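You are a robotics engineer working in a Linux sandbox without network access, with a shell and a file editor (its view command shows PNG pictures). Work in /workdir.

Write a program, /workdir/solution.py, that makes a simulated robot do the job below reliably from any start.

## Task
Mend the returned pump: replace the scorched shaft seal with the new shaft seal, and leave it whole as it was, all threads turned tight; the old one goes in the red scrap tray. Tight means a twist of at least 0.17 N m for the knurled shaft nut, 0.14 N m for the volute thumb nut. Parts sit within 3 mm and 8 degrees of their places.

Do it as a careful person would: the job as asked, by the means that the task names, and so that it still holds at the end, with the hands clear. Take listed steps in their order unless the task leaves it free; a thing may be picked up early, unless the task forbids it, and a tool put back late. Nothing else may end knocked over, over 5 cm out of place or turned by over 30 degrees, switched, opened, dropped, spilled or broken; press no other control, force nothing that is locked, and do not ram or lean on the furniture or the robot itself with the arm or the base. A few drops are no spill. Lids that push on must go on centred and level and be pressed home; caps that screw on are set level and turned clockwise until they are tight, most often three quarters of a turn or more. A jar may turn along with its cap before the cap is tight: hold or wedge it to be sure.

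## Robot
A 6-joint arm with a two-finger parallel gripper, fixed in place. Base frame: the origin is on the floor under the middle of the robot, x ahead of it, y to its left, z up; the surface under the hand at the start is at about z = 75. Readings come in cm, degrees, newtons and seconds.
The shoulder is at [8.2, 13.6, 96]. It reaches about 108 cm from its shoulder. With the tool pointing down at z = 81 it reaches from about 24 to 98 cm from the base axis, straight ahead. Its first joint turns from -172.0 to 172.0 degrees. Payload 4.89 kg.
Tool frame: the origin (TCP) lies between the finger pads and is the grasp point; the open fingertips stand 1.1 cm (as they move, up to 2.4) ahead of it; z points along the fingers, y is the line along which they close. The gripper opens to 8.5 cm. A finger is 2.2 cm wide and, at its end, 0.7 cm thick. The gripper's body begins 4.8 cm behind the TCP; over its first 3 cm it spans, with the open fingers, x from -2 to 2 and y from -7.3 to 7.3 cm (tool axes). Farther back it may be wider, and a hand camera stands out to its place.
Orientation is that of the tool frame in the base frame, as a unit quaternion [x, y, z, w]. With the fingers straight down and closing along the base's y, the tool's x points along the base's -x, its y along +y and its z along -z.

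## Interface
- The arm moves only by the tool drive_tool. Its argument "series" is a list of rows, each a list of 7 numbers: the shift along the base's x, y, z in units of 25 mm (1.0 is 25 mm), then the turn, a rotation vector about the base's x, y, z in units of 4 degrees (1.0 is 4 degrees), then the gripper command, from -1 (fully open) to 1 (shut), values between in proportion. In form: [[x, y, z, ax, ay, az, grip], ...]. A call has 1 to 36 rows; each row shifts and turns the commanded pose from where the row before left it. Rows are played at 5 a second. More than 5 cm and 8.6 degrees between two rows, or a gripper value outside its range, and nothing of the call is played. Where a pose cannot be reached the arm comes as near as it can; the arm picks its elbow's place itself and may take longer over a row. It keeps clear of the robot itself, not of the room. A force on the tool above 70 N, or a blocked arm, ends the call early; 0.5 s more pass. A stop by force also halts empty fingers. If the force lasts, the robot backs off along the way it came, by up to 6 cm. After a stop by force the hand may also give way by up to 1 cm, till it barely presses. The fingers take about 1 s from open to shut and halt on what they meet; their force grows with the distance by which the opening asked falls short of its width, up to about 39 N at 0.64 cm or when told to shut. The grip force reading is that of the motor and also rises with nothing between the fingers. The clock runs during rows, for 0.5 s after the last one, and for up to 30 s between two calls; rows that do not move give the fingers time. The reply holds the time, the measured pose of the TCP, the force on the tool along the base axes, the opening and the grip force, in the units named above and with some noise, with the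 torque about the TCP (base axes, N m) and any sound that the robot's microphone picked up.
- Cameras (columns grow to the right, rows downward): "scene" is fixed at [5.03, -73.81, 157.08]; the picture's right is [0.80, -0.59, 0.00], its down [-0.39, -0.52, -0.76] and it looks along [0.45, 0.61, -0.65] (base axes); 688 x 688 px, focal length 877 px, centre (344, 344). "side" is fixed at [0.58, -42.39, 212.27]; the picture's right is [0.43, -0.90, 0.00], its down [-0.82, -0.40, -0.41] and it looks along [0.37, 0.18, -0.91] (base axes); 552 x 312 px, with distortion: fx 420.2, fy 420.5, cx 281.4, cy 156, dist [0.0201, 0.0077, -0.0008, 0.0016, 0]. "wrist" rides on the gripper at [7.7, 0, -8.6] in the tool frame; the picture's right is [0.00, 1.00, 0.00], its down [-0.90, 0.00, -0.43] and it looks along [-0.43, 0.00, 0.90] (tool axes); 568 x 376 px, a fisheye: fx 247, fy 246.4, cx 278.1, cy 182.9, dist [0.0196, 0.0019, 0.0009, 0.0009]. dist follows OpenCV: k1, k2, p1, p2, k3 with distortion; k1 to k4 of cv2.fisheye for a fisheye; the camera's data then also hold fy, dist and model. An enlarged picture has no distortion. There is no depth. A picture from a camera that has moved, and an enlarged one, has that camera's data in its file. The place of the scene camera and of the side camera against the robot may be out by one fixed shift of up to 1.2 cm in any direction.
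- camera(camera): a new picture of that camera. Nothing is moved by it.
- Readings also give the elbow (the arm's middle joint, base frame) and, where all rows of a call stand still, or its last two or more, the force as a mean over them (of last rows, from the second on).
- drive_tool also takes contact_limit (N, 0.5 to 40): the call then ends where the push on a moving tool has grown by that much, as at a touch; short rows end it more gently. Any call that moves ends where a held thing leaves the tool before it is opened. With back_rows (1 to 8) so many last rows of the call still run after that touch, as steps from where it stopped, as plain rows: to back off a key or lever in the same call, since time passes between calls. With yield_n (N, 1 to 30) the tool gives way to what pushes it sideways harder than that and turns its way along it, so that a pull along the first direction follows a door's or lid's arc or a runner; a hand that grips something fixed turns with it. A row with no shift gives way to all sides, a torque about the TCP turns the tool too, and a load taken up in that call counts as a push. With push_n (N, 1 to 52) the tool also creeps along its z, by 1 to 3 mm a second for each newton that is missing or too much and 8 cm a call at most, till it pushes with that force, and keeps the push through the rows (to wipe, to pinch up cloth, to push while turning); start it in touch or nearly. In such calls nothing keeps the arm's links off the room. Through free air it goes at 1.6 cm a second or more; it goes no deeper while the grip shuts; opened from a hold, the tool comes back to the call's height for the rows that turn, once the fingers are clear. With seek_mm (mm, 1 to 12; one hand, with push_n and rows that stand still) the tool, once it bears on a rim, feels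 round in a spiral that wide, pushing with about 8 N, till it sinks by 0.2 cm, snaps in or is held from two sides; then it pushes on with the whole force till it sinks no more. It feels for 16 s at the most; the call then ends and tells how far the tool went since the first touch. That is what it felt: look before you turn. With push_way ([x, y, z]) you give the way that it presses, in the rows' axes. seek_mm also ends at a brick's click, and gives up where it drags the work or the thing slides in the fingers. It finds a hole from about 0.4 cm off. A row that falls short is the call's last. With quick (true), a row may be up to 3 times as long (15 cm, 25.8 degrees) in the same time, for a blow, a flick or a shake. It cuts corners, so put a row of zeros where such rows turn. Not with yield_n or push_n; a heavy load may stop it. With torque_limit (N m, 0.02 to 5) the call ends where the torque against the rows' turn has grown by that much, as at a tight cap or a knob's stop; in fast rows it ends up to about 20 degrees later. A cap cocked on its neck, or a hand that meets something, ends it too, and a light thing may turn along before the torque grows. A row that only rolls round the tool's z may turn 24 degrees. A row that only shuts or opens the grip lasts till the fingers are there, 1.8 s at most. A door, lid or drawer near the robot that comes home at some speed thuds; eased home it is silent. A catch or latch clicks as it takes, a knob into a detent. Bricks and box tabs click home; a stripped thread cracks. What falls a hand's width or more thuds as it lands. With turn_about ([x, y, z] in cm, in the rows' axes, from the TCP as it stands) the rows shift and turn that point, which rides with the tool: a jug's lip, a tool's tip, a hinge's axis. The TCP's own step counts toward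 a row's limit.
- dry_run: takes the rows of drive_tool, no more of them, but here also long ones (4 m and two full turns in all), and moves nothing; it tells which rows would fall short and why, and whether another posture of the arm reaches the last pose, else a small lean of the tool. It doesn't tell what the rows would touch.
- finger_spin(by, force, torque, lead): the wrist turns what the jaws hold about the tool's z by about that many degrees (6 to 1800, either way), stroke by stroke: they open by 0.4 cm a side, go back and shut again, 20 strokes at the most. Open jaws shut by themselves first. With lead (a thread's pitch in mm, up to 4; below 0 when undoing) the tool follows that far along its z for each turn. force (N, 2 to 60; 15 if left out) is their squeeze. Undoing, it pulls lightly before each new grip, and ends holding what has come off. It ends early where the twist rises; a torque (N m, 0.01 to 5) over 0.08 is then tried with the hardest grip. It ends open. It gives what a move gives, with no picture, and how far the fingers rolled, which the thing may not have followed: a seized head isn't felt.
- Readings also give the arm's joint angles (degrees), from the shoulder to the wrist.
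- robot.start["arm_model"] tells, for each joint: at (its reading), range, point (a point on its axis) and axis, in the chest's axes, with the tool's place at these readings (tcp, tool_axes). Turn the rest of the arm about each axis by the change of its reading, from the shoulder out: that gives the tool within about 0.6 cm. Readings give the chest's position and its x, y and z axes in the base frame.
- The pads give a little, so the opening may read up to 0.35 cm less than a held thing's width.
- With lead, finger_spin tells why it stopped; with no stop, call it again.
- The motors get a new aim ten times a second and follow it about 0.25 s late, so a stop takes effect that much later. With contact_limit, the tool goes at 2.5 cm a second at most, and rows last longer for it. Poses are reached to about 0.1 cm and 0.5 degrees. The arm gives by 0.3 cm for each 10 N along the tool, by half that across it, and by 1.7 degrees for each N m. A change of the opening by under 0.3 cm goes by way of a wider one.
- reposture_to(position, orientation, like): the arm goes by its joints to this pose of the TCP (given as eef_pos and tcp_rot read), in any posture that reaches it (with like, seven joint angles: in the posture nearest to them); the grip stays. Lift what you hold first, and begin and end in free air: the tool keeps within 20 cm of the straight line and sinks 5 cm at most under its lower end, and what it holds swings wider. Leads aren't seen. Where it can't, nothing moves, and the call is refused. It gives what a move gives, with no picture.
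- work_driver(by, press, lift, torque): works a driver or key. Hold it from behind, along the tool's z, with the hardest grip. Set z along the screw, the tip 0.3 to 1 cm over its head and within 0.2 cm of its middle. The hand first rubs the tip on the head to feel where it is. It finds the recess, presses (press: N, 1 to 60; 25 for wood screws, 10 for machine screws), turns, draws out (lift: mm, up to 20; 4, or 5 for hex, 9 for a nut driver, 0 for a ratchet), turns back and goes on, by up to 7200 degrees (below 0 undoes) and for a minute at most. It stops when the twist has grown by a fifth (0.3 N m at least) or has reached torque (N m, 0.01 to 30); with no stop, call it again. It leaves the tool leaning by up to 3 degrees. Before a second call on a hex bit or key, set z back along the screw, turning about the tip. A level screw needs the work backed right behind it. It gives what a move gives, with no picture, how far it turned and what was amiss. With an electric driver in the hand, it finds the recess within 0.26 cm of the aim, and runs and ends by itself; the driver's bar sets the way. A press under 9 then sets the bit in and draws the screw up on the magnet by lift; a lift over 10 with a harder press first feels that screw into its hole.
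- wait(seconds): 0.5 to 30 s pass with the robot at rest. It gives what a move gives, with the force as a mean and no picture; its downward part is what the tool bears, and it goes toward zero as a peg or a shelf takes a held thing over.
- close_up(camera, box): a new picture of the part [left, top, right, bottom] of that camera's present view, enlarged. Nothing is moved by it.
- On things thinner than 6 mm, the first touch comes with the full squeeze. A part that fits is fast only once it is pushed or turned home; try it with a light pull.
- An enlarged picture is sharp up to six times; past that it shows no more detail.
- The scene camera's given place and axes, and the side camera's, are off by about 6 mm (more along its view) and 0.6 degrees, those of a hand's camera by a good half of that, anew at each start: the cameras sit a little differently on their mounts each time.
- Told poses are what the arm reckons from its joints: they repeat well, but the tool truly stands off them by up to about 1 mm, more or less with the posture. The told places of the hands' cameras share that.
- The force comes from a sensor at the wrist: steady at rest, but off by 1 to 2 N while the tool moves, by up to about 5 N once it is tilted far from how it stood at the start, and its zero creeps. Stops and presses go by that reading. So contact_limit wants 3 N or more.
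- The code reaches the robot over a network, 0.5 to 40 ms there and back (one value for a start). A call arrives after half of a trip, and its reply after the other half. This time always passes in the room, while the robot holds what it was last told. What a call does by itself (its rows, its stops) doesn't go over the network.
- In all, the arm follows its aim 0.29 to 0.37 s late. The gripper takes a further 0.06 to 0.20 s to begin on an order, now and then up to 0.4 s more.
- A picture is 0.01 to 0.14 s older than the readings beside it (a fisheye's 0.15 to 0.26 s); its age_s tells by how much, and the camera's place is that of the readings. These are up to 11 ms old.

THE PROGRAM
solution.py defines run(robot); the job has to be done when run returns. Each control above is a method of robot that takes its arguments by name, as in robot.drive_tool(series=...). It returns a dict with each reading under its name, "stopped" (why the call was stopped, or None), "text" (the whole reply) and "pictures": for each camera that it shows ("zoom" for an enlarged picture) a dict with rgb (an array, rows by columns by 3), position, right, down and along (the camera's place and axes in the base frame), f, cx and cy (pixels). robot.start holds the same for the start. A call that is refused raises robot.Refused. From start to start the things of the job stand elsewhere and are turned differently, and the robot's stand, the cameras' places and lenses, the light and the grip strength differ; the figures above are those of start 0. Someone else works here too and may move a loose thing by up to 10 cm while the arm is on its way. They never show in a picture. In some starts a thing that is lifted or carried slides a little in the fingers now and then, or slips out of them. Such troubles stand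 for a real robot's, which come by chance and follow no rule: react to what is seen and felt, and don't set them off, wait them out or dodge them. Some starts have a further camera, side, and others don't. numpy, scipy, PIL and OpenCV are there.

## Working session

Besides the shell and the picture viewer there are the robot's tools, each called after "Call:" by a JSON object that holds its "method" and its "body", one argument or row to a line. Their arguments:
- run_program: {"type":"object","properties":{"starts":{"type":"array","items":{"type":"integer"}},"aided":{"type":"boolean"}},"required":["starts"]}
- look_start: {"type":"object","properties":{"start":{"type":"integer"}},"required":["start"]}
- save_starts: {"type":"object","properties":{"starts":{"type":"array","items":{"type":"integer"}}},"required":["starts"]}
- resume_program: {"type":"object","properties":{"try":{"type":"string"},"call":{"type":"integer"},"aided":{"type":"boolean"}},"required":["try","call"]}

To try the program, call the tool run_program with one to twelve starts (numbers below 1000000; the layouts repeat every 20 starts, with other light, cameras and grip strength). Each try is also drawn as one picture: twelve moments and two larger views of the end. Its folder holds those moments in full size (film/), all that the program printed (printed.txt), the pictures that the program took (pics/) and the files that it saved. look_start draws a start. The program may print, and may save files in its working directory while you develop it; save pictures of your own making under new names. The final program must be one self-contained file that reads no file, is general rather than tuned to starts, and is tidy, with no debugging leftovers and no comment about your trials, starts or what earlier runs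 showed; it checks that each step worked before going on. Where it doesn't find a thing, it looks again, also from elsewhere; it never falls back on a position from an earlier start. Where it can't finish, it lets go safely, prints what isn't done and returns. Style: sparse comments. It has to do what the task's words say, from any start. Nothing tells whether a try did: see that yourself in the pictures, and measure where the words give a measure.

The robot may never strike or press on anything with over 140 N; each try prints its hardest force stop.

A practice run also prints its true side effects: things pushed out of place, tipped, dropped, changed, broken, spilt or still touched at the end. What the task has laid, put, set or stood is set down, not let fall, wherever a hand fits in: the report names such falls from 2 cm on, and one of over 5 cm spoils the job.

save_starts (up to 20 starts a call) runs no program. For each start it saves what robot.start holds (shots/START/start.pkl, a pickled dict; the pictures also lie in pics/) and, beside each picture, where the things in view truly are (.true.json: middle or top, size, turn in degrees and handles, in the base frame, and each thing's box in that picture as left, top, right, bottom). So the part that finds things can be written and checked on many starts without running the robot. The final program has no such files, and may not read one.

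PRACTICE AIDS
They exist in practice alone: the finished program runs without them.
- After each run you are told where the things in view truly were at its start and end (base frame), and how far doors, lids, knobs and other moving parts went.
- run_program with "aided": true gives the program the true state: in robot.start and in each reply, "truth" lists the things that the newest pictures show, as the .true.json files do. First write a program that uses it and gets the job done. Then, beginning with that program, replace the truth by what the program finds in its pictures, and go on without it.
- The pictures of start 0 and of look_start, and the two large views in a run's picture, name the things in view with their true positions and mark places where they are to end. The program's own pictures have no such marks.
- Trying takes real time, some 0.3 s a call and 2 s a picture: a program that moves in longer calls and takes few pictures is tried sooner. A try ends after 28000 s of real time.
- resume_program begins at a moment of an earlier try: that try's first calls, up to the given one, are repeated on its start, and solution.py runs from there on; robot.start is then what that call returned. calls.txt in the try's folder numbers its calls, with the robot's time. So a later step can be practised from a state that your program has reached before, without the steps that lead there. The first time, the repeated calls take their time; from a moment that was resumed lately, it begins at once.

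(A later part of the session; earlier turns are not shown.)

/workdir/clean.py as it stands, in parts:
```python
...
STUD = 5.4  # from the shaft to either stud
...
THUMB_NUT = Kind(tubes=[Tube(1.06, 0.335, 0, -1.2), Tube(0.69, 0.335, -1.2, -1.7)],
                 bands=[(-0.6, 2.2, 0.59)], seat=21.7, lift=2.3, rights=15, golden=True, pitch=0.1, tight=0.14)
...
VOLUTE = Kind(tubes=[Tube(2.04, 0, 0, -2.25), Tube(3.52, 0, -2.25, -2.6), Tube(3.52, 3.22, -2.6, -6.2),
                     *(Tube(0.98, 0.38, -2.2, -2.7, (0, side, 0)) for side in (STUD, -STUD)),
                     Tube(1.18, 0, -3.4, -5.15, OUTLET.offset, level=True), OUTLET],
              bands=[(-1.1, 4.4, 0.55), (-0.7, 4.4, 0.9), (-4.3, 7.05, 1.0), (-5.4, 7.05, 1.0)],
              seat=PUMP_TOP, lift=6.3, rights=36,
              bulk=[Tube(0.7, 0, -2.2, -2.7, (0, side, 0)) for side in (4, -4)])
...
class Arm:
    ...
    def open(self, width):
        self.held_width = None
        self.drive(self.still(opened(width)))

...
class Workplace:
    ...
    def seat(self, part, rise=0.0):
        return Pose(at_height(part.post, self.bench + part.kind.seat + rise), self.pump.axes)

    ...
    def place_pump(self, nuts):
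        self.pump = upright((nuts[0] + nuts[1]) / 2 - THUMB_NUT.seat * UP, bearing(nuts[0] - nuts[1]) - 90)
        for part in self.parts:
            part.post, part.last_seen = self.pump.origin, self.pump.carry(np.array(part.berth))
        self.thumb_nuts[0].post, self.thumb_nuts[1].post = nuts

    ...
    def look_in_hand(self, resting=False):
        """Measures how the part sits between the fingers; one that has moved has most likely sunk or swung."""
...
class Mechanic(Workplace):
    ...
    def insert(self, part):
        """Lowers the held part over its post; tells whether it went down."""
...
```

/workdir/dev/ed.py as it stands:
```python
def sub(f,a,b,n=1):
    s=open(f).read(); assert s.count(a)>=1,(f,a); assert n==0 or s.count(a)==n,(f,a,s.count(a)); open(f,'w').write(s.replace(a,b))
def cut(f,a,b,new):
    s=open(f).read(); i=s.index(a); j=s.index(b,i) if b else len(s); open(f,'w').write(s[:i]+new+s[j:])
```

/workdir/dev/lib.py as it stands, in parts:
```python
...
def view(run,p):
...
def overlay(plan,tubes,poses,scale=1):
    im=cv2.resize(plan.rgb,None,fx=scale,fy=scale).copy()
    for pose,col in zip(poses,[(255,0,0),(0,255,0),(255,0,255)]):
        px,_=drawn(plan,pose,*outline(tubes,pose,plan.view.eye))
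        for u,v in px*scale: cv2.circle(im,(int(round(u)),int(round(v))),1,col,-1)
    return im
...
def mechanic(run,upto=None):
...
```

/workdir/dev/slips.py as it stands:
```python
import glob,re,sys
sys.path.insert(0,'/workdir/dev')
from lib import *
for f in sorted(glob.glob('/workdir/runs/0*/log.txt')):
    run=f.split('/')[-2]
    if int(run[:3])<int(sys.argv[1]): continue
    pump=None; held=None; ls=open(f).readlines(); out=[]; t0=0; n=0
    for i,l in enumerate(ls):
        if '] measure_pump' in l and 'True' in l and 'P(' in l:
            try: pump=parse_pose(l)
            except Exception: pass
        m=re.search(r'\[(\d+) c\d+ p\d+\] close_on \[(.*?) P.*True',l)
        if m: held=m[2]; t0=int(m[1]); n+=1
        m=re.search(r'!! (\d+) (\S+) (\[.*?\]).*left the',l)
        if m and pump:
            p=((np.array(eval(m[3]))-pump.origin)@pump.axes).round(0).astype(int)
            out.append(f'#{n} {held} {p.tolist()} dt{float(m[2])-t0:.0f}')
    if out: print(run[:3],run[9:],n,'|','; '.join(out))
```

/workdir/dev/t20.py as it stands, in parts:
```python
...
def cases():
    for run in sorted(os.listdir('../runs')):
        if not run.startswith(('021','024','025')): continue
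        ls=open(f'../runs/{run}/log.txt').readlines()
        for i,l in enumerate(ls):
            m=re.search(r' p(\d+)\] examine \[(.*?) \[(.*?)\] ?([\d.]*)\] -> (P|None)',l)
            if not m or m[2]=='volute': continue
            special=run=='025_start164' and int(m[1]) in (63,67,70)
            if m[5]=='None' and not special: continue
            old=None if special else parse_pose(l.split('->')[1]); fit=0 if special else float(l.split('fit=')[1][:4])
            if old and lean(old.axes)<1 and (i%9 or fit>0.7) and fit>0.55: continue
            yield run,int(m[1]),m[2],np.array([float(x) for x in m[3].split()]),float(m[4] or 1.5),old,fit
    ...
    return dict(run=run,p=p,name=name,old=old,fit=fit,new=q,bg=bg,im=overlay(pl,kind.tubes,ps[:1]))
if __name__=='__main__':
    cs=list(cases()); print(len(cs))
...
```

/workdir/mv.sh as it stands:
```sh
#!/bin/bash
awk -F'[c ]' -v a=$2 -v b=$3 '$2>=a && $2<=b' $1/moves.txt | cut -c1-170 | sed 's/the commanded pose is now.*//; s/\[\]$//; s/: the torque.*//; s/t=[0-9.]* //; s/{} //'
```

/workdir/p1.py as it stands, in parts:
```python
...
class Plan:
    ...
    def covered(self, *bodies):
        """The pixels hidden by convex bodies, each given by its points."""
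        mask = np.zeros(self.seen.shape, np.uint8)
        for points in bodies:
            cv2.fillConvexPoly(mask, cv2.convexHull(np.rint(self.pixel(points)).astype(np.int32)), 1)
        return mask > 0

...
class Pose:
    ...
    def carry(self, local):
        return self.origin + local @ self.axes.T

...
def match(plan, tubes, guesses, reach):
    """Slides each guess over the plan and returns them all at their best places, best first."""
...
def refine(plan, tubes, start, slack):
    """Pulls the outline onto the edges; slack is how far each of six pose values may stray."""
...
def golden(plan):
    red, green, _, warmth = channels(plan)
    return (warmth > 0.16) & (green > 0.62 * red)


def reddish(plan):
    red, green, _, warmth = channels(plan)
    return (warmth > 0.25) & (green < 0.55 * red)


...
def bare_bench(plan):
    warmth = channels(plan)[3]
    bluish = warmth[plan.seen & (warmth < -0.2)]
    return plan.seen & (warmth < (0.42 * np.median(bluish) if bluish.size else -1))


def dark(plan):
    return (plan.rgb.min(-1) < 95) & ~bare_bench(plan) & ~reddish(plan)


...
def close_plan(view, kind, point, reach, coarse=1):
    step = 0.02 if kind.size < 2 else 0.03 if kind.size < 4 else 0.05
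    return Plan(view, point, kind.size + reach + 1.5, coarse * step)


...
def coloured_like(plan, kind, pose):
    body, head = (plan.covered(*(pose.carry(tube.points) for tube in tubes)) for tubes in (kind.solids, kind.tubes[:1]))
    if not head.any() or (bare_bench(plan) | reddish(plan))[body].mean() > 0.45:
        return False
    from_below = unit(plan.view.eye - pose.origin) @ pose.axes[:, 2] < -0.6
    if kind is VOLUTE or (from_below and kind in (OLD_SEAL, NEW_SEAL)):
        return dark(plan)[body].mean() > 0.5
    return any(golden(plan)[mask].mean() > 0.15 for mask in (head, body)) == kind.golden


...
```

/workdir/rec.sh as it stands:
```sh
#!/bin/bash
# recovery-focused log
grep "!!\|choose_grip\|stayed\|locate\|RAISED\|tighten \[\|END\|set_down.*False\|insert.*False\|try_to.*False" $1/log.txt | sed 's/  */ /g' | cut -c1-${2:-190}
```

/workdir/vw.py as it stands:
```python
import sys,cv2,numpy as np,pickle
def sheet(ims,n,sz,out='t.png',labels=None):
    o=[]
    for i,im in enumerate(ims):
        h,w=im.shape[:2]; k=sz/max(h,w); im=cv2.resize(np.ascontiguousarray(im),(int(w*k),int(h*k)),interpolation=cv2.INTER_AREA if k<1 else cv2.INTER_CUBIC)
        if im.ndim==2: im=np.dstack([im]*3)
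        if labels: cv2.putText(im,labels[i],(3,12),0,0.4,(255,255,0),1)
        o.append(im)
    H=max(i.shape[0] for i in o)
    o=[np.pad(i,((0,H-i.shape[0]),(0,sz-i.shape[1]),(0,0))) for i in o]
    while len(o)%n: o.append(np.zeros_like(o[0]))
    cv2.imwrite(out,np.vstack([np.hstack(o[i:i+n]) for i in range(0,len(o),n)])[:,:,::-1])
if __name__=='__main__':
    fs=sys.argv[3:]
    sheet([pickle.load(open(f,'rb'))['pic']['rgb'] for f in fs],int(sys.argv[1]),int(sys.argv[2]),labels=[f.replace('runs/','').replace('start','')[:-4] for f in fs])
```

```bash
cd /workdir; cp p?.py bak/; python3 dev/slips.py 26; for s in 305 313 306; do echo == $s; ./rec.sh runs/026_start$s 150 | grep -v "stayed.*True\|locate.*None\|gain2" | head -24; done; echo; grep -h "tighten \[" runs/026_start30[138]/log.txt | grep -v try_to | sed 's/  */ /g' | cut -c1-150
```

```text
026 301 15 | #9 shaft nut [0, 0, 27] dt4
026 305 19 | #3 volute [0, 0, 28] dt4; #12 shaft nut [0, 0, 27] dt2; #13 shaft nut [0, 0, 27] dt2; #14 shaft nut [0, 0, 26] dt2; #15 shaft nut [0, 0, 26] dt2
026 306 18 | #2 left thumb nut [-4, 42, 6] dt3; #10 impeller [-10, -19, 7] dt2; #13 shaft nut [-3, 5, 27] dt3; #18 left thumb nut [-1, 10, 27] dt6
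== 305
 !! 148 262.7 [20.56, -52.99, 103.44] ['stopped in row 14: the held thing left the tool; the commanded pose is now the measured one']
 take_off [volute P([ 20.54 -53.07 97.22] z=[0. 0. 1.] yaw=-44.3 fit=0.39)] RAISED Dropped 
 try_to_remove [volute] RAISED Dropped 
 set_down [[ 26.11 -36.03 75.02] R(135,0)] RAISED Dropped 
 try_to_remove [shaft nut] RAISED Dropped 
 [720 c408 p67] tighten [shaft nut] -> False Tz 1 0 1 3 2 2 4 5 3 3 2
 [748 c430 p67] tighten [shaft nut] -> False Tz 5 2 1 0 2 1 2 0 3 2
 [791 c462 p67] tighten [shaft nut] -> False Tz 6 6 23 19 26 21 25 15 14 -2 27 22 28 17 16 8 9 3 22 22 17 15 11
 [821 c485 p67] tighten [shaft nut] -> True Tz 25 23 33 26 24 13 6 -4 15 25 29
 !! 517 905.5 [20.56, -53.01, 101.88] ['stopped in row 4: the held thing left the tool; the commanded pose is now the measured one']
 insert [shaft nut] RAISED Dropped 
 try_to_fit [shaft nut] RAISED Dropped 
 !! 547 989.7 [20.5, -53.15, 101.9] ['stopped in row 4: the held thing left the tool; the commanded pose is now the measured one']
 insert [shaft nut] RAISED Dropped 
 try_to_fit [shaft nut] RAISED Dropped 
 !! 577 1073.6 [20.54, -53.09, 101.42] ['stopped in row 4: the held thing left the tool; the commanded pose is now the measured one']
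 insert [shaft nut] RAISED Dropped 
 try_to_fit [shaft nut] RAISED Dropped 
 !! 607 1155.8 [20.5, -53.11, 101.51] ['stopped in row 4: the held thing left the tool; the commanded pose is now the measured one']
 insert [shaft nut] RAISED Dropped 
 try_to_fit [shaft nut] RAISED Dropped 
[1342 c706 p121] try_to_tighten [shaft nut] -> False 
 [1368 c728 p121] tighten [shaft nut] -> False Tz 1 -1 3 0 -1 -1 4 0 1 1
 [1395 c748 p121] tighten [shaft nut] -> False Tz -2 -1 -1 -1 3 -1 -2 -1 -1 2
== 313
 [632 c373 p59] tighten [shaft nut] -> False Tz -2 -1 1 0 -2 -2 2 3 0 3 -1
 [659 c393 p59] tighten [shaft nut] -> False Tz 1 0 0 2 -1 0 2 -2 1 1
 [681 c409 p59] tighten [shaft nut] -> True Tz 3 12 -4 14 27 30 30
[684 c412 p60] try_to_tighten [shaft nut] -> True 
 [1045 c579 p81] tighten [left thumb nut] -> False Tz 3 3 2 0 -3 2 0 -2 2 4
 [1070 c598 p81] tighten [right thumb nut] -> False Tz 0 1 1 0 1 1 0 0 1 1
 [1098 c619 p81] tighten [left thumb nut] -> False Tz 0 -1 -1 1 2 0 1 4 3 3
 [1125 c640 p81] tighten [right thumb nut] -> False Tz -1 -1 1 0 -1 1 -1 2 0 -1 3
 [1148 c658 p81] tighten [left thumb nut] -> True Tz 2 6 20 13 24 29
 [1190 c692 p81] tighten [right thumb nut] -> False Tz 13 19 14 15 17 18 10 6 10 18 18 8 2 4 30 20 23 22 8 3 11 15 21 20 19
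 [1224 c718 p81] tighten [left thumb nut] -> True Tz 18 19 31 17 12 11 13 22 16 25 17 15 9 8 -2 26
 [1266 c750 p81] tighten [right thumb nut] -> False Tz 12 14 17 18 24 21 19 8 9 -1 20 20 11 5 7 7 21 16 19 8 0 6 19
 [1292 c770 p81] tighten [left thumb nut] -> True Tz 11 22 31 21 21 16 5 13 18 28
 [1310 c785 p81] tighten [right thumb nut] -> True Tz 11 8 8 25 23
 [1349 c816 p81] tighten [left thumb nut] -> True Tz 3 22 17 9 5 3 24 13 10 8 9 26 24 16 11 14 3 18 22 25 27
[1356 c822 p83] try_to_tighten [left thumb nut right thumb nut] -> True 
== 306
 set_down [[ 47.35 -20.47 74.97] R(135,0)] RAISED Dropped 
 try_to_remove [left thumb nut] RAISED Dropped 
 !! 101 166.6 [47.34, -20.49, 80.7] ['stopped in row 8: the held thing left the tool; the commanded pose is now the measured one']
 set_down [[ 47.35 -20.47 74.97] R(135,0)] RAISED Dropped 
 try_to_remove [left thumb nut] RAISED Dropped 
 [561 c332 p67] choose_grip [impeller []] -> G(gain0 w1.9 ang15 o[ 0.28 -0.48 1.78] relR(120,15)) 
 !! 342 575.5 [0.18, -59.34, 81.64] ['stopped in row 8: the held thing left the tool; the commanded pose is now the measured one']
 pick [impeller] RAISED Dropped 
 fetch [impeller] RAISED Dropped 
 try_to_fit [impeller] RAISED Dropped 
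 [592 c353 p73] choose_grip [impeller []] -> G(gain0 w1.9 ang15 o[ 0.28 -0.48 1.78] relR(120,15)) 
 !! 404 663.4 [22.41, -47.43, 102.16] ['heard: thud', 'stopped in row 13: the held thing left the tool; the commanded pose is now the measured one']
 insert [shaft nut] RAISED Dropped 
 try_to_fit [shaft nut] RAISED Dropped 
 [678 c415 p88] choose_grip [shaft nut []] -> G(gain1 w2.4 ang128 o[-1.05 0.61 -2.47] relR(0,-38)) 
 [712 c433 p91] choose_grip [shaft nut []] -> G(gain1 w2.4 ang45 o[-1.48 0. 0.88] relR(0,-45)) 
 [866 c522 p98] tighten [shaft nut] -> False Tz 1 1 4 4 5 2 4 4 4 2 5 3 7
 [895 c542 p98] tighten [shaft nut] -> False Tz 4 6 3 3 2 4 5 6 8 6
 [923 c563 p98] tighten [shaft nut] -> True Tz 12 25 33 30 29 23 26 17 12 10 20 34
[926 c566 p99] try_to_tighten [shaft nut] -> True 
 !! 604 995.6 [26.84, -45.84, 102.11] ['heard: thud, thud, thud', 'stopped in row 21: the held thing left the tool; the commanded pose is now the meas
 insert [left thumb nut] RAISED Dropped 
 try_to_fit [left thumb nut] RAISED Dropped 
 locate [left thumb nut] RAISED Stuck the left thumb nut was not found

 [737 c424 p75] tighten [shaft nut] -> False Tz 0 1 1 1 -2 -1 -3 -3 -3 3
 [765 c444 p75] tighten [shaft nut] -> False Tz 3 2 3 2 2 1 2 2 3 4
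 [789 c461 p75] tighten [shaft nut] -> True Tz 5 9 15 25 24 34 19 30
 [1063 c610 p91] tighten [left thumb nut] -> False Tz 1 1 2 1 2 2 2 2 1 2
 [1091 c630 p91] tighten [right thumb nut] -> False Tz 1 2 2 1 0 3 3 -1 2 2
 [1119 c650 p91] tighten [left thumb nut] -> False Tz 2 1 3 1 1 2 0 3 1 3 3
 [1148 c670 p91] tighten [right thumb nut] -> False Tz 3 3 3 3 2 3 3 2 4 4 4
 [1175 c690 p91] tighten [left thumb nut] -> True Tz 6 17 20 21 8 7 10 27 32
 [1203 c711 p91] tighten [right thumb nut] -> True Tz 10 14 24 29 23 20 20 6 11 16 19 30
 [1223 c726 p91] tighten [left thumb nut] -> True Tz 12 12 18 27 22 33
 [687 c392 p63] tighten [shaft nut] -> False Tz -2 0 1 1 -1 1 -1 2 0 2
 [714 c411 p63] tighten [shaft nut] -> False Tz 2 2 2 -3 -1 0 -1 0 0 0
 [751 c437 p63] tighten [shaft nut] -> True Tz 2 6 5 10 11 16 23 30 18 13 14 8 -9 12 20 30
 [1028 c586 p79] tighten [left thumb nut] -> False Tz -3 -2 -2 -3 -1 -2 -3 -2 -2 -3 -1
 [1057 c606 p79] tighten [right thumb nut] -> False Tz -4 -1 -2 -4 -3 -1 -5 -2 0 -1 -2
 [1087 c629 p79] tighten [left thumb nut] -> False Tz -2 -2 -3 -2 -2 -1 -1 -1 -1 0
 [1116 c650 p79] tighten [right thumb nut] -> False Tz -2 -3 -2 -1 -1 0 -2 -3 -2 -1 3
 [1162 c683 p79] tighten [left thumb nut] -> False Tz 9 14 13 6 3 -6 27 19 18 17 12 6 0 6 21 20 3 4 1 16 18 18 11
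 [1183 c697 p79] tighten [right thumb nut] -> True Tz 17 19 16 20
 [1199 c709 p79] tighten [left thumb nut] -> True Tz 2 32 27
 [1230 c733 p79] tighten [right thumb nut] -> True Tz -3 12 18 12 7 3 -6 5 25 15 11 -1 2 -12 23
 [649 c371 p59] tighten [shaft nut] -> False Tz 0 0 1 0 1 3 0 1 1 1
 [675 c390 p59] tighten [shaft nut] -> False Tz 2 1 2 2 1 2 2 1 3 4
 [700 c407 p59] tighten [shaft nut] -> True Tz 6 13 14 22 22 26 35 28
 [990 c558 p75] tighten [left thumb nut] -> False Tz 0 3 2 0 3 2 2 0 1 4 1
 [1020 c581 p75] tighten [right thumb nut] -> False Tz 2 1 3 1 2 3 4 3 4 3
 [1050 c602 p75] tighten [left thumb nut] -> False Tz 0 1 3 0 1 1 1 1 2 2 3
 [1079 c623 p75] tighten [right thumb nut] -> False Tz 0 4 1 2 3 2 3 4 3 4 6
 [1100 c638 p75] tighten [left thumb nut] -> True Tz 14 18 23 28 33
 [1133 c664 p75] tighten [right thumb nut] -> True Tz 11 18 17 15 26 23 20 18 17 8 8 18 22 26
 [1170 c692 p75] tighten [left thumb nut] -> True Tz 12 7 5 21 26 20 20 20 14 3 2 15 22 22 16 8 5 8 33
```

```bash
cd /workdir && awk 'match($0,/ c[0-9]+ p/){n=substr($0,RSTART+2,RLENGTH-4)+0} n>=185 && n<=730' runs/026_start305/log.txt | grep "shaft nut\|!!\|look_in" | grep -v "examine\| pick \|fetch\|locate\|free_spot\|choose_grip\|RAISED" | sed 's/  */ /g' | cut -c1-150 | head -50; ./mv.sh runs/026_start305 486 518 | cut -c1-120
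```

```text
 [399 c212 p32] unscrew [shaft nut 0.0] -> None 
 [400 c214 p33] look_in_hand [] -> None P([-0.06 -0. 1.2 ] z=[ 0. 0. -1.] yaw=-103.8 fit=0.78)
 [400 c214 p33] close_on [shaft nut P([ 20.51 -53.12 97.55] z=[0. 0. 1.] yaw=0.0 fit=0.00) 2.4] -> True 
 [401 c215 p33] take_off [shaft nut P([ 20.5 -53.05 96.32] z=[0. 0. 1.] yaw=-44.8 fit=0.74)] -> None 
 [422 c224 p35] on_post [shaft nut] -> None 
 [432 c230 p38] stayed [shaft nut] -> True 
 [440 c235 p39] look_in_hand [] -> None P([0.03 0.01 1.25] z=[ 0. 0. -1.] yaw=135.2 fit=0.71)
 [440 c235 p39] close_on [shaft nut P([ 26.21 -36.09 76.72] z=[0. 0. 1.] yaw=0.0 fit=0.73) 2.4] -> True 
 [443 c237 p40] look_in_hand [] -> None P([0.03 0.01 1.25] z=[ 0. 0. -1.] yaw=135.2 fit=0.70)
[449 c242 p41] try_to_remove [shaft nut] -> True 
 [464 c252 p43] look_in_hand [] -> None P([ 0.02 -0. 1.83] z=[-0.01 -0. -1. ] yaw=180.0 fit=0.58)
 [472 c255 p44] look_in_hand [] -> None P([0.02 0. 1.83] z=[-0.01 -0. -1. ] yaw=180.0 fit=0.69)
 [491 c269 p47] look_in_hand [] -> None P([-0.04 -0. 0.91] z=[ 0. -0. -1.] yaw=180.0 fit=0.32)
 [502 c274 p49] look_in_hand [] -> None P([-0.02 -0.01 0.91] z=[ 0. -0. -1.] yaw=180.0 fit=0.58)
 [544 c299 p55] look_in_hand [] -> None P([-0.02 0. 0.85] z=[ 0.01 -0. -1. ] yaw=120.3 fit=0.61)
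 [549 c301 p56] look_in_hand [] -> None P([-0.03 0.01 0.85] z=[ 0.01 -0. -1. ] yaw=120.3 fit=0.57)
 [574 c319 p60] look_in_hand [] -> None P([0.04 0. 1.84] z=[-0.01 0. -1. ] yaw=135.4 fit=0.65)
 [581 c323 p61] look_in_hand [] -> None P([ 0.04 -0. 1.84] z=[-0.01 0. -1. ] yaw=135.4 fit=0.64)
 [602 c339 p64] stayed [shaft nut] -> True 
 [608 c344 p65] look_in_hand [] -> None P([-0.01 0.01 1.25] z=[ 0. 0.01 -1. ] yaw=135.0 fit=0.72)
 [608 c344 p65] close_on [shaft nut P([ 26.1 -36. 76.72] z=[0. 0. 1.] yaw=0.0 fit=0.73) 2.4] -> True 
 [615 c348 p66] look_in_hand [] -> None P([-0.01 0. 1.25] z=[ 0. 0.01 -1. ] yaw=135.0 fit=0.63)
 [619 c351 p66] insert [shaft nut] -> True rise 0.75
 [687 c382 p66] run_down [shaft nut] -> None 
 [694 c387 p67] on_post [shaft nut] -> P([ 20.52 -53.05 96.41] z=[0. 0. 1.] yaw=-44.8 fit=0.70) 
[694 c387 p67] try_to_fit [shaft nut] -> True 
 [720 c408 p67] tighten [shaft nut] -> False Tz 1 0 1 3 2 2 4 5 3 3 2
 [748 c430 p67] tighten [shaft nut] -> False Tz 5 2 1 0 2 1 2 0 3 2
 [791 c462 p67] tighten [shaft nut] -> False Tz 6 6 23 19 26 21 25 15 14 -2 27 22 28 17 16 8 9 3 22 22 17 15 11
 [821 c485 p67] tighten [shaft nut] -> True Tz 25 23 33 26 24 13 6 -4 15 25 29
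 [827 c490 p69] on_post [shaft nut] -> None 
 [833 c495 p71] on_post [shaft nut] -> None 
 [899 c511 p80] stayed [shaft nut] -> True 
 [904 c516 p81] look_in_hand [] -> None P([-0.01 0.03 1.25] z=[-0. -0.01 -1. ] yaw=-69.3 fit=0.71)
 [904 c516 p81] close_on [shaft nut P([ 20.53 -53.02 96.35] z=[-0.01 -0.06 1. ] yaw=-155.7 fit=0.70) 2.4] -> True 
 !! 517 905.5 [20.56, -53.01, 101.88] ['stopped in row 4: the held thing left the tool; the commanded pose is now the measured one']
 [917 c525 p83] on_post [shaft nut] -> None 
 [983 c541 p92] stayed [shaft nut] -> True 
 [988 c546 p93] look_in_hand [] -> None P([0.03 0.04 1.18] z=[ 0. -0. -1.] yaw=-69.0 fit=0.65)
 [988 c546 p93] close_on [shaft nut P([ 20.52 -53.03 96.32] z=[-0.02 -0.06 1. ] yaw=-155.9 fit=0.71) 2.4] -> True 
 !! 547 989.7 [20.5, -53.15, 101.9] ['stopped in row 4: the held thing left the tool; the commanded pose is now the measured one']
 [1001 c555 p95] on_post [shaft nut] -> None 
 [1067 c571 p104] stayed [shaft nut] -> True 
 [1072 c576 p105] look_in_hand [] -> None P([0.07 0.04 1.21] z=[ 0. -0. -1.] yaw=-46.4 fit=0.64)
 [1072 c576 p105] close_on [shaft nut P([ 20.55 -53.03 96.33] z=[-0.01 -0.06 1. ] yaw=-178.3 fit=0.68) 2.4] -> True 
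 !! 577 1073.6 [20.54, -53.09, 101.42] ['stopped in row 4: the held thing left the tool; the commanded pose is now the measured one']
 [1085 c585 p107] on_post [shaft nut] -> None 
 [1149 c601 p116] stayed [shaft nut] -> True 
 [1154 c606 p117] look_in_hand [] -> None P([-0. 0.04 1.22] z=[ 0. -0. -1.] yaw=-68.1 fit=0.65)
 [1154 c606 p117] close_on [shaft nut P([ 20.51 -53.04 96.29] z=[-0.01 -0.06 1. ] yaw=-156.3 fit=0.72) 2.4] -> True 
c486 n=1 p=[20.49, -53.01, 101.92] q7=-8.4 F=[-0.4, 0.8, 0.2] Tz=0.0 w=3.65 
c487 n=9 p=[20.47, -53.01, 101.87] q7=-44.2 F=[-0.8, 1.6, -0.7] Tz=0.0 w=3.59 
c489 n=9 p=[20.61, -53.0, 101.77] q7=-83.9 F=[-0.7, 1.2, 0.6] Tz=0.0 w=3.65 
c491 n=1 p=[20.61, -53.0, 101.77] q7=-83.9 F=[-0.8, 1.0, 0.7] Tz=0.0 w=3.65 
c492 n=9 p=[20.47, -53.11, 101.78] q7=-44.1 F=[0.0, 2.0, -0.2] Tz=0.01 w=3.65 
c494 n=9 p=[20.48, -53.0, 101.89] q7=-84.0 F=[-1.0, 1.0, 0.2] Tz=0.0 w=3.65 
c496 n=11 p=[20.6, -53.06, 112.99] q7=-44.0 F=[-0.1, 0.9, -0.3] Tz=0.0 w=3.65 
c501 n=8 p=[20.44, -41.68, 113.01] q7=-43.8 F=[0.0, 0.5, -0.2] Tz=0.0 w=3.59 
c504 n=9 p=[20.53, -53.05, 105.32] q7=-43.5 F=[-0.5, 1.3, -0.2] Tz=-0.01 w=3.59 
c506 n=18 p=[20.52, -53.06, 105.34] q7=-154.4 F=[-0.2, 1.1, 0.2] Tz=0.01 w=3.65 
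c508 n=31 p=[20.5, -53.04, 105.35] q7=65.6 F=[0.0, 1.7, 0.0] Tz=0.01 w=3.65 
c510 n=1 p=[20.5, -53.04, 105.35] q7=65.5 F=[-0.6, 1.2, -0.1] Tz=-0.01 w=3.65 
c511 n=18 p=[20.51, -53.35, 101.89] q7=-44.3 F=[0.4, 1.5, 0.1] Tz=0.02 w=3.65 
c512 n=1 p=[20.49, -53.23, 100.43] q7=-44.3 F=[0.3, 1.5, 0.5] Tz=0.02 w=3.59 
c513 n=5 {'contact_limit': 5} p=[20.49, -53.17, 98.19] q7=-44.3 F=[0.0, 1.2, 0.9] Tz=0.01 w=3.59 
c514 n=3 {'contact_limit': 5} p=[20.49, -53.03, 97.6] q7=-44.3 F=[0.0, 1.3, 1.0] Tz=0.01 w=3.59 
c515 n=2 p=[20.44, -53.1, 97.6] q7=-44.3 F=[-2.2, -0.3, -0.2] Tz=0.05 w=2.36 
c517 n=5 p=[20.56, -53.01, 101.88] q7=-44.2 F=[0.0, 1.9, 0.0] Tz=-0.01 w=0.0 ['stopped in row 4: the held thing left the
c518 n=1 p=[20.56, -53.0, 101.89] q7=-44.2 F=[0.6, 1.6, 0.3] Tz=0.0 w=3.59 
```

```bash
cd /workdir/dev && cat > t23.py <<'E'
from lib import *
import os,multiprocessing as mp
cv2.setNumThreads(1)
def work(run):
    out=[]
    m=mechanic(run)
    if m.pump is None: return out
    m.place_pump([m.pump.carry(np.array([0,s*STUD,THUMB_NUT.seat])) for s in (1,-1)])
    for l in open(f'../runs/{run}/log.txt'):
        k=re.search(r' p(\d+)\] on_post \[(.*?)\] -> (\w+)',l)
        if k:
            part=[p for p in m.parts if p.name==k[2]][0]; kind=part.kind
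            for p in [int(k[1])]+[int(k[1])-1]*(k[3]=='None'):
                v=view(run,p); plan=close_plan(v,kind,m.seat(part).origin,0.8)
                guesses=[m.seat(part,r) for r in np.arange(-0.1,kind.lift-0.5,0.1)]
                q=max([refine(plan,kind.tubes,g,[0.004,0.004,0.3,0,0,1.0*(kind is VOLUTE)]) for g in match(plan,kind.tubes,guesses,1.5*plan.step)[:2]],key=lambda p:p.fit)
                body,head=(plan.covered(*(q.carry(t.points) for t in ts)) for ts in (kind.solids,kind.tubes[:1]))
                out.append(dict(run=run,p=p,name=k[2],res=k[3],fit=q.fit,rise=q.origin[2]-m.seat(part).origin[2],gb=golden(plan)[body].mean(),gh=golden(plan)[head].mean(),bg=(bare_bench(plan)|reddish(plan))[body].mean(),dark=dark(plan)[body].mean(),im=cv2.resize(overlay(plan,kind.tubes,[q]),(200,200))))
    return out
if __name__=='__main__':
    runs=[r for r in sorted(os.listdir('../runs')) if r.startswith(('024','025','026'))]
    with mp.Pool(2) as P: r=sum(P.map(work,runs,1),[])
    pickle.dump(r,open('op.pkl','wb'))
    for name in sorted({x['name'].replace('left ','').replace('right ','') for x in r}):
        for res in ('P','None'):
            xs=[x for x in r if x['name'].endswith(name) and x['res']==res]
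            if xs: print(name,res,len(xs),' '.join(f"{k}[{min(x[k] for x in xs):.2f} {np.median([x[k] for x in xs]):.2f} {max(x[k] for x in xs):.2f}]" for k in ('fit','gb','gh','bg','dark')))
    sel=sorted([x for x in r if x['res']=='None'],key=lambda x:-x['fit'])[:24]
    sheet([x['im'] for x in sel],8,180,labels=[f"{x['run'][-3:]} {x['name'][:5]} {x['fit']:.2f} g{x['gh']:.2f} b{x['bg']:.2f}" for x in sel])
E
time python3 t23.py
```

```text
impeller P 56 fit[0.59 0.66 0.73] gb[0.75 0.80 0.81] gh[0.52 0.61 0.64] bg[0.00 0.07 0.09] dark[0.81 0.84 0.90]
impeller None 58 fit[0.16 0.20 0.23] gb[0.00 0.13 0.17] gh[0.00 0.42 0.48] bg[0.00 0.07 0.09] dark[0.37 0.75 0.88]
new seal P 24 fit[0.37 0.42 0.46] gb[0.00 0.00 0.00] gh[0.00 0.00 0.00] bg[0.00 0.00 0.00] dark[0.08 0.14 0.15]
new seal None 24 fit[0.16 0.20 0.22] gb[0.00 0.00 0.00] gh[0.00 0.00 0.00] bg[0.00 0.00 0.00] dark[0.50 0.73 0.77]
scorched seal P 31 fit[0.33 0.42 0.48] gb[0.43 0.59 0.64] gh[0.53 0.72 0.77] bg[0.00 0.00 0.00] dark[0.14 0.56 0.81]
scorched seal None 34 fit[0.14 0.20 0.22] gb[0.00 0.00 0.00] gh[0.00 0.00 0.00] bg[0.00 0.00 0.00] dark[0.36 0.75 0.79]
shaft nut P 82 fit[0.66 0.73 0.79] gb[0.00 0.10 0.15] gh[0.00 0.10 0.15] bg[0.00 0.00 0.00] dark[0.04 0.12 0.25]
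shaft nut None 40 fit[0.20 0.34 0.74] gb[0.15 0.71 0.75] gh[0.15 0.71 0.75] bg[0.00 0.00 0.06] dark[0.19 0.75 0.80]
thumb nut P 156 fit[0.67 0.73 0.79] gb[0.78 0.84 0.91] gh[0.78 0.84 0.91] bg[0.00 0.00 0.04] dark[0.89 0.94 0.98]
thumb nut None 56 fit[0.11 0.19 0.31] gb[0.00 0.00 0.12] gh[0.00 0.00 0.12] bg[0.00 0.41 0.49] dark[0.39 0.47 0.87]
volute P 59 fit[0.39 0.41 0.46] gb[0.04 0.04 0.04] gh[0.00 0.00 0.00] bg[0.00 0.02 0.05] dark[0.91 0.93 0.97]
volute None 68 fit[0.11 0.15 0.20] gb[0.03 0.23 0.29] gh[0.00 0.23 0.38] bg[0.08 0.29 0.47] dark[0.38 0.50 0.85]
real	1m52.998s
user	3m38.547s
sys	0m3.855s
```

View /workdir/dev/t.png

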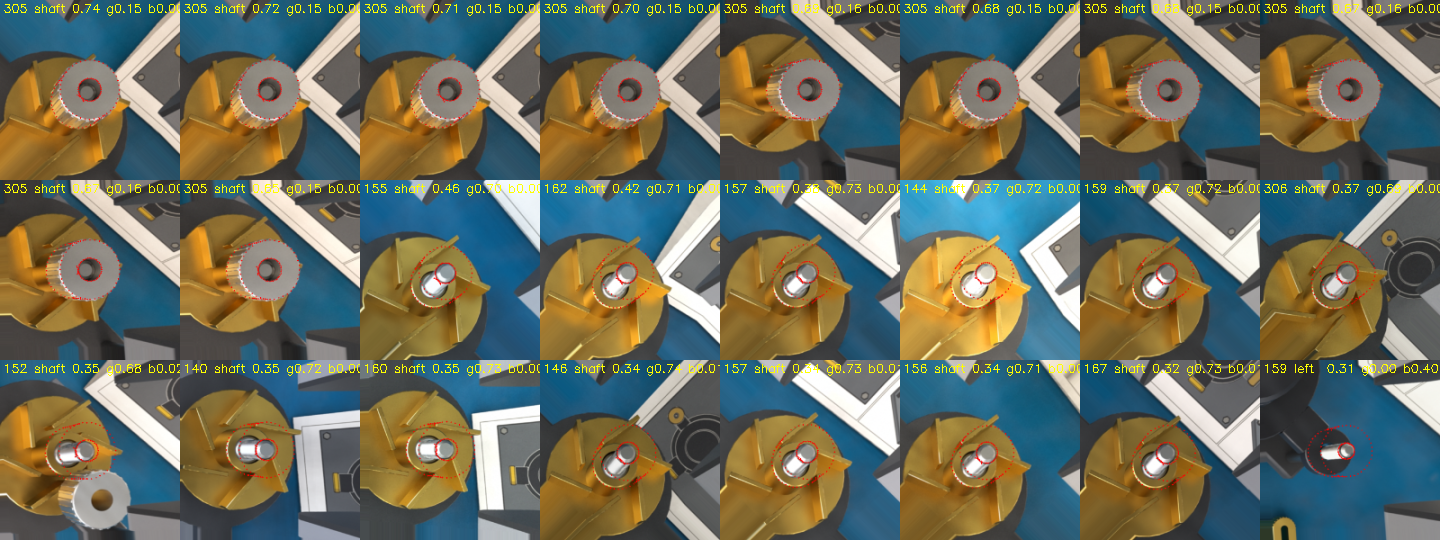

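```bash
cd /workdir && python3 - <<'E'
import sys; sys.path.insert(0,'dev')
from ed import *
sub('p1.py','''    return any(golden(plan)[mask].mean() > 0.15 for mask in (head, body)) == kind.golden
''','''    gold = max(golden(plan)[mask].mean() for mask in (head, body))
    return gold > 0.15 if kind.golden else gold < 0.42
''')
E
grep -l "crack" runs/02*/moves.txt; cat > dev/slides.py <<'E'
import glob,re,sys,collections,numpy as np
F=collections.defaultdict(list); R=collections.defaultdict(list)
for f in sorted(glob.glob('/workdir/runs/02*/log.txt')):
    run=f.split('/')[-2]; ls=open(f).readlines(); prev=None; name=None
    for i,l in enumerate(ls):
        m=re.search(r'c(\d+) p\d+\] look_in_hand.*?P\(\[(.*?)\] z=\[(.*?)\] yaw=(\S+) fit=([\d.]+)',l)
        if m:
            o,z=(np.array([float(x) for x in g.split()]) for g in (m[2],m[3]))
            c=re.search(r'close_on \[(.*?) P',ls[i+1])
            if c: name=c[1].replace('left ','').replace('right ','')
            elif prev is not None and (np.linalg.norm(o-prev[0])>0.12 or np.linalg.norm(z-prev[1])>0.06): print(run,m[1],name,prev[0],'->',o,prev[1],'->',z,prev[2],m[5],l.split('TRUE')[1].strip() if 'TRUE' in l else '')
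            prev=(o,z,m[5]); F[name].append(float(m[5]))
        m=re.search(r'insert \[(.*?)\] -> (\w+) rise (\S+)',l)
        if m: R[(m[1].replace('left ','').replace('right ',''),m[2])].append(float(m[3]))
for k,v in F.items(): print(k,len(v),np.percentile(v,[0,5,50]).round(2))
for k,v in R.items(): print(k,len(v),np.percentile(v,[0,50,95,100]).round(2))
E
python3 dev/slides.py | sed 's/  */ /g' | cut -c1-170 | tail -40; grep -c "seek_mm" runs/026*/moves.txt | tr '\n' ' ' | sed 's/runs.026_start//g; s/.moves.txt//g'
```

```text
021_start101 84 thumb nut [0.07 0. 1.2 ] -> [-0.02 0.01 1.47] [ 0. 0. -1.] -> [-0.04 0.01 -1. ] 0.73 0.81 d=[ 0.06 -0.03 0.04] tilt=0
021_start109 496 thumb nut [0.01 0. 1.27] -> [-0.01 0. 1.62] [-0.01 0. -1. ] -> [-0.01 -0.01 -1. ] 0.73 0.72 d=[-0.01 -0.02 -0.08] tilt=1
021_start112 316 new seal [-0.08 -0.02 0.8 ] -> [-0.2 -0.02 0.93] [-0. -0. -1.] -> [-0.02 -0. -1. ] 0.61 0.51 d=[ 0.07 0.1 -0.16] tilt=1
021_start112 406 shaft nut [-0. -0.01 1.25] -> [ 0.03 -0.01 1.44] [-0. -0.01 -1. ] -> [-0.03 -0.01 -1. ] 0.73 0.75 d=[-0.08 -0.01 0.04] tilt=1
021_start113 82 thumb nut [ 0.06 -0. 1.19] -> [-0.01 -0. 1.42] [-0. 0. -1.] -> [-0.03 -0. -1. ] 0.76 0.81 d=[ 0.07 -0.02 -0.04] tilt=1
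021_start113 134 thumb nut [ 0.05 -0.01 1.19] -> [-0.06 -0. 1.63] [-0. -0. -1.] -> [-0.05 0. -1. ] 0.69 0.82 d=[ 0.04 -0.01 -0.1 ] tilt=1
023_start136 230 shaft nut [-0.05 -0.01 1.27] -> [0.03 0. 1.4 ] [ 0.01 0. -1. ] -> [-0.01 0.03 -1. ] 0.77 0.77 d=[-0.02 0.04 0.16] tilt=2
024_start143 560 volute [-0.12 0.01 4.86] -> [0.11 0.24 5.83] [0. 0.01 1. ] -> [-0.25 0.03 0.97] 0.29 0.27 d=[-1.4 0.01 0.35] tilt=179
025_start156 382 new seal [0.08 0. 0.83] -> [-0.04 0. 0.93] [ 0.01 -0. -1. ] -> [ 0.16 -0. -0.99] 0.40 0.64 d=[0.12 0.03 0. ] tilt=10
025_start160 564 shaft nut [0.01 0. 1.14] -> [-0.01 0.02 1.46] [-0. -0.01 -1. ] -> [-0. -0.01 -1. ] 0.82 0.74 d=[-0.08 -0.03 0.03] tilt=1
025_start162 102 thumb nut [-0.13 -0.88 2.17] -> [-0.24 -0.86 2.44] [ 0. -1. 0.01] -> [ 0. -1. 0.03] 0.47 0.68 d=[ 0.16 -0.01 -0.16] tilt=91
026_start318 347 shaft nut [-0.03 0.01 1.28] -> [0.03 0.02 2.01] [ 0. 0. -1.] -> [-0.01 -0.02 -1. ] 0.79 0.72 
thumb nut 439 [0.47 0.64 0.74]
volute 250 [0.27 0.31 0.5 ]
shaft nut 232 [0.46 0.65 0.76]
impeller 203 [0.42 0.57 0.65]
scorched seal 102 [0.32 0.37 0.45]
new seal 99 [0.37 0.5 0.58]
('new seal', 'True') 35 [-0.1 0.01 0.04 0.04]
('impeller', 'True') 35 [-0.03 0. 0.02 0.05]
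('shaft nut', 'True') 37 [0.73 0.76 0.84 0.89]
('volute', 'True') 33 [-0.16 0.01 0.07 0.13]
('thumb nut', 'True') 64 [0.55 0.61 0.64 0.64]
('new seal', 'False') 1 [6.12 6.12 6.12 6.12]
301:0 303:0 305:0 306:0 308:0 309:0 312:0 313:0 314:0 316:0 318:0 319:0 
```

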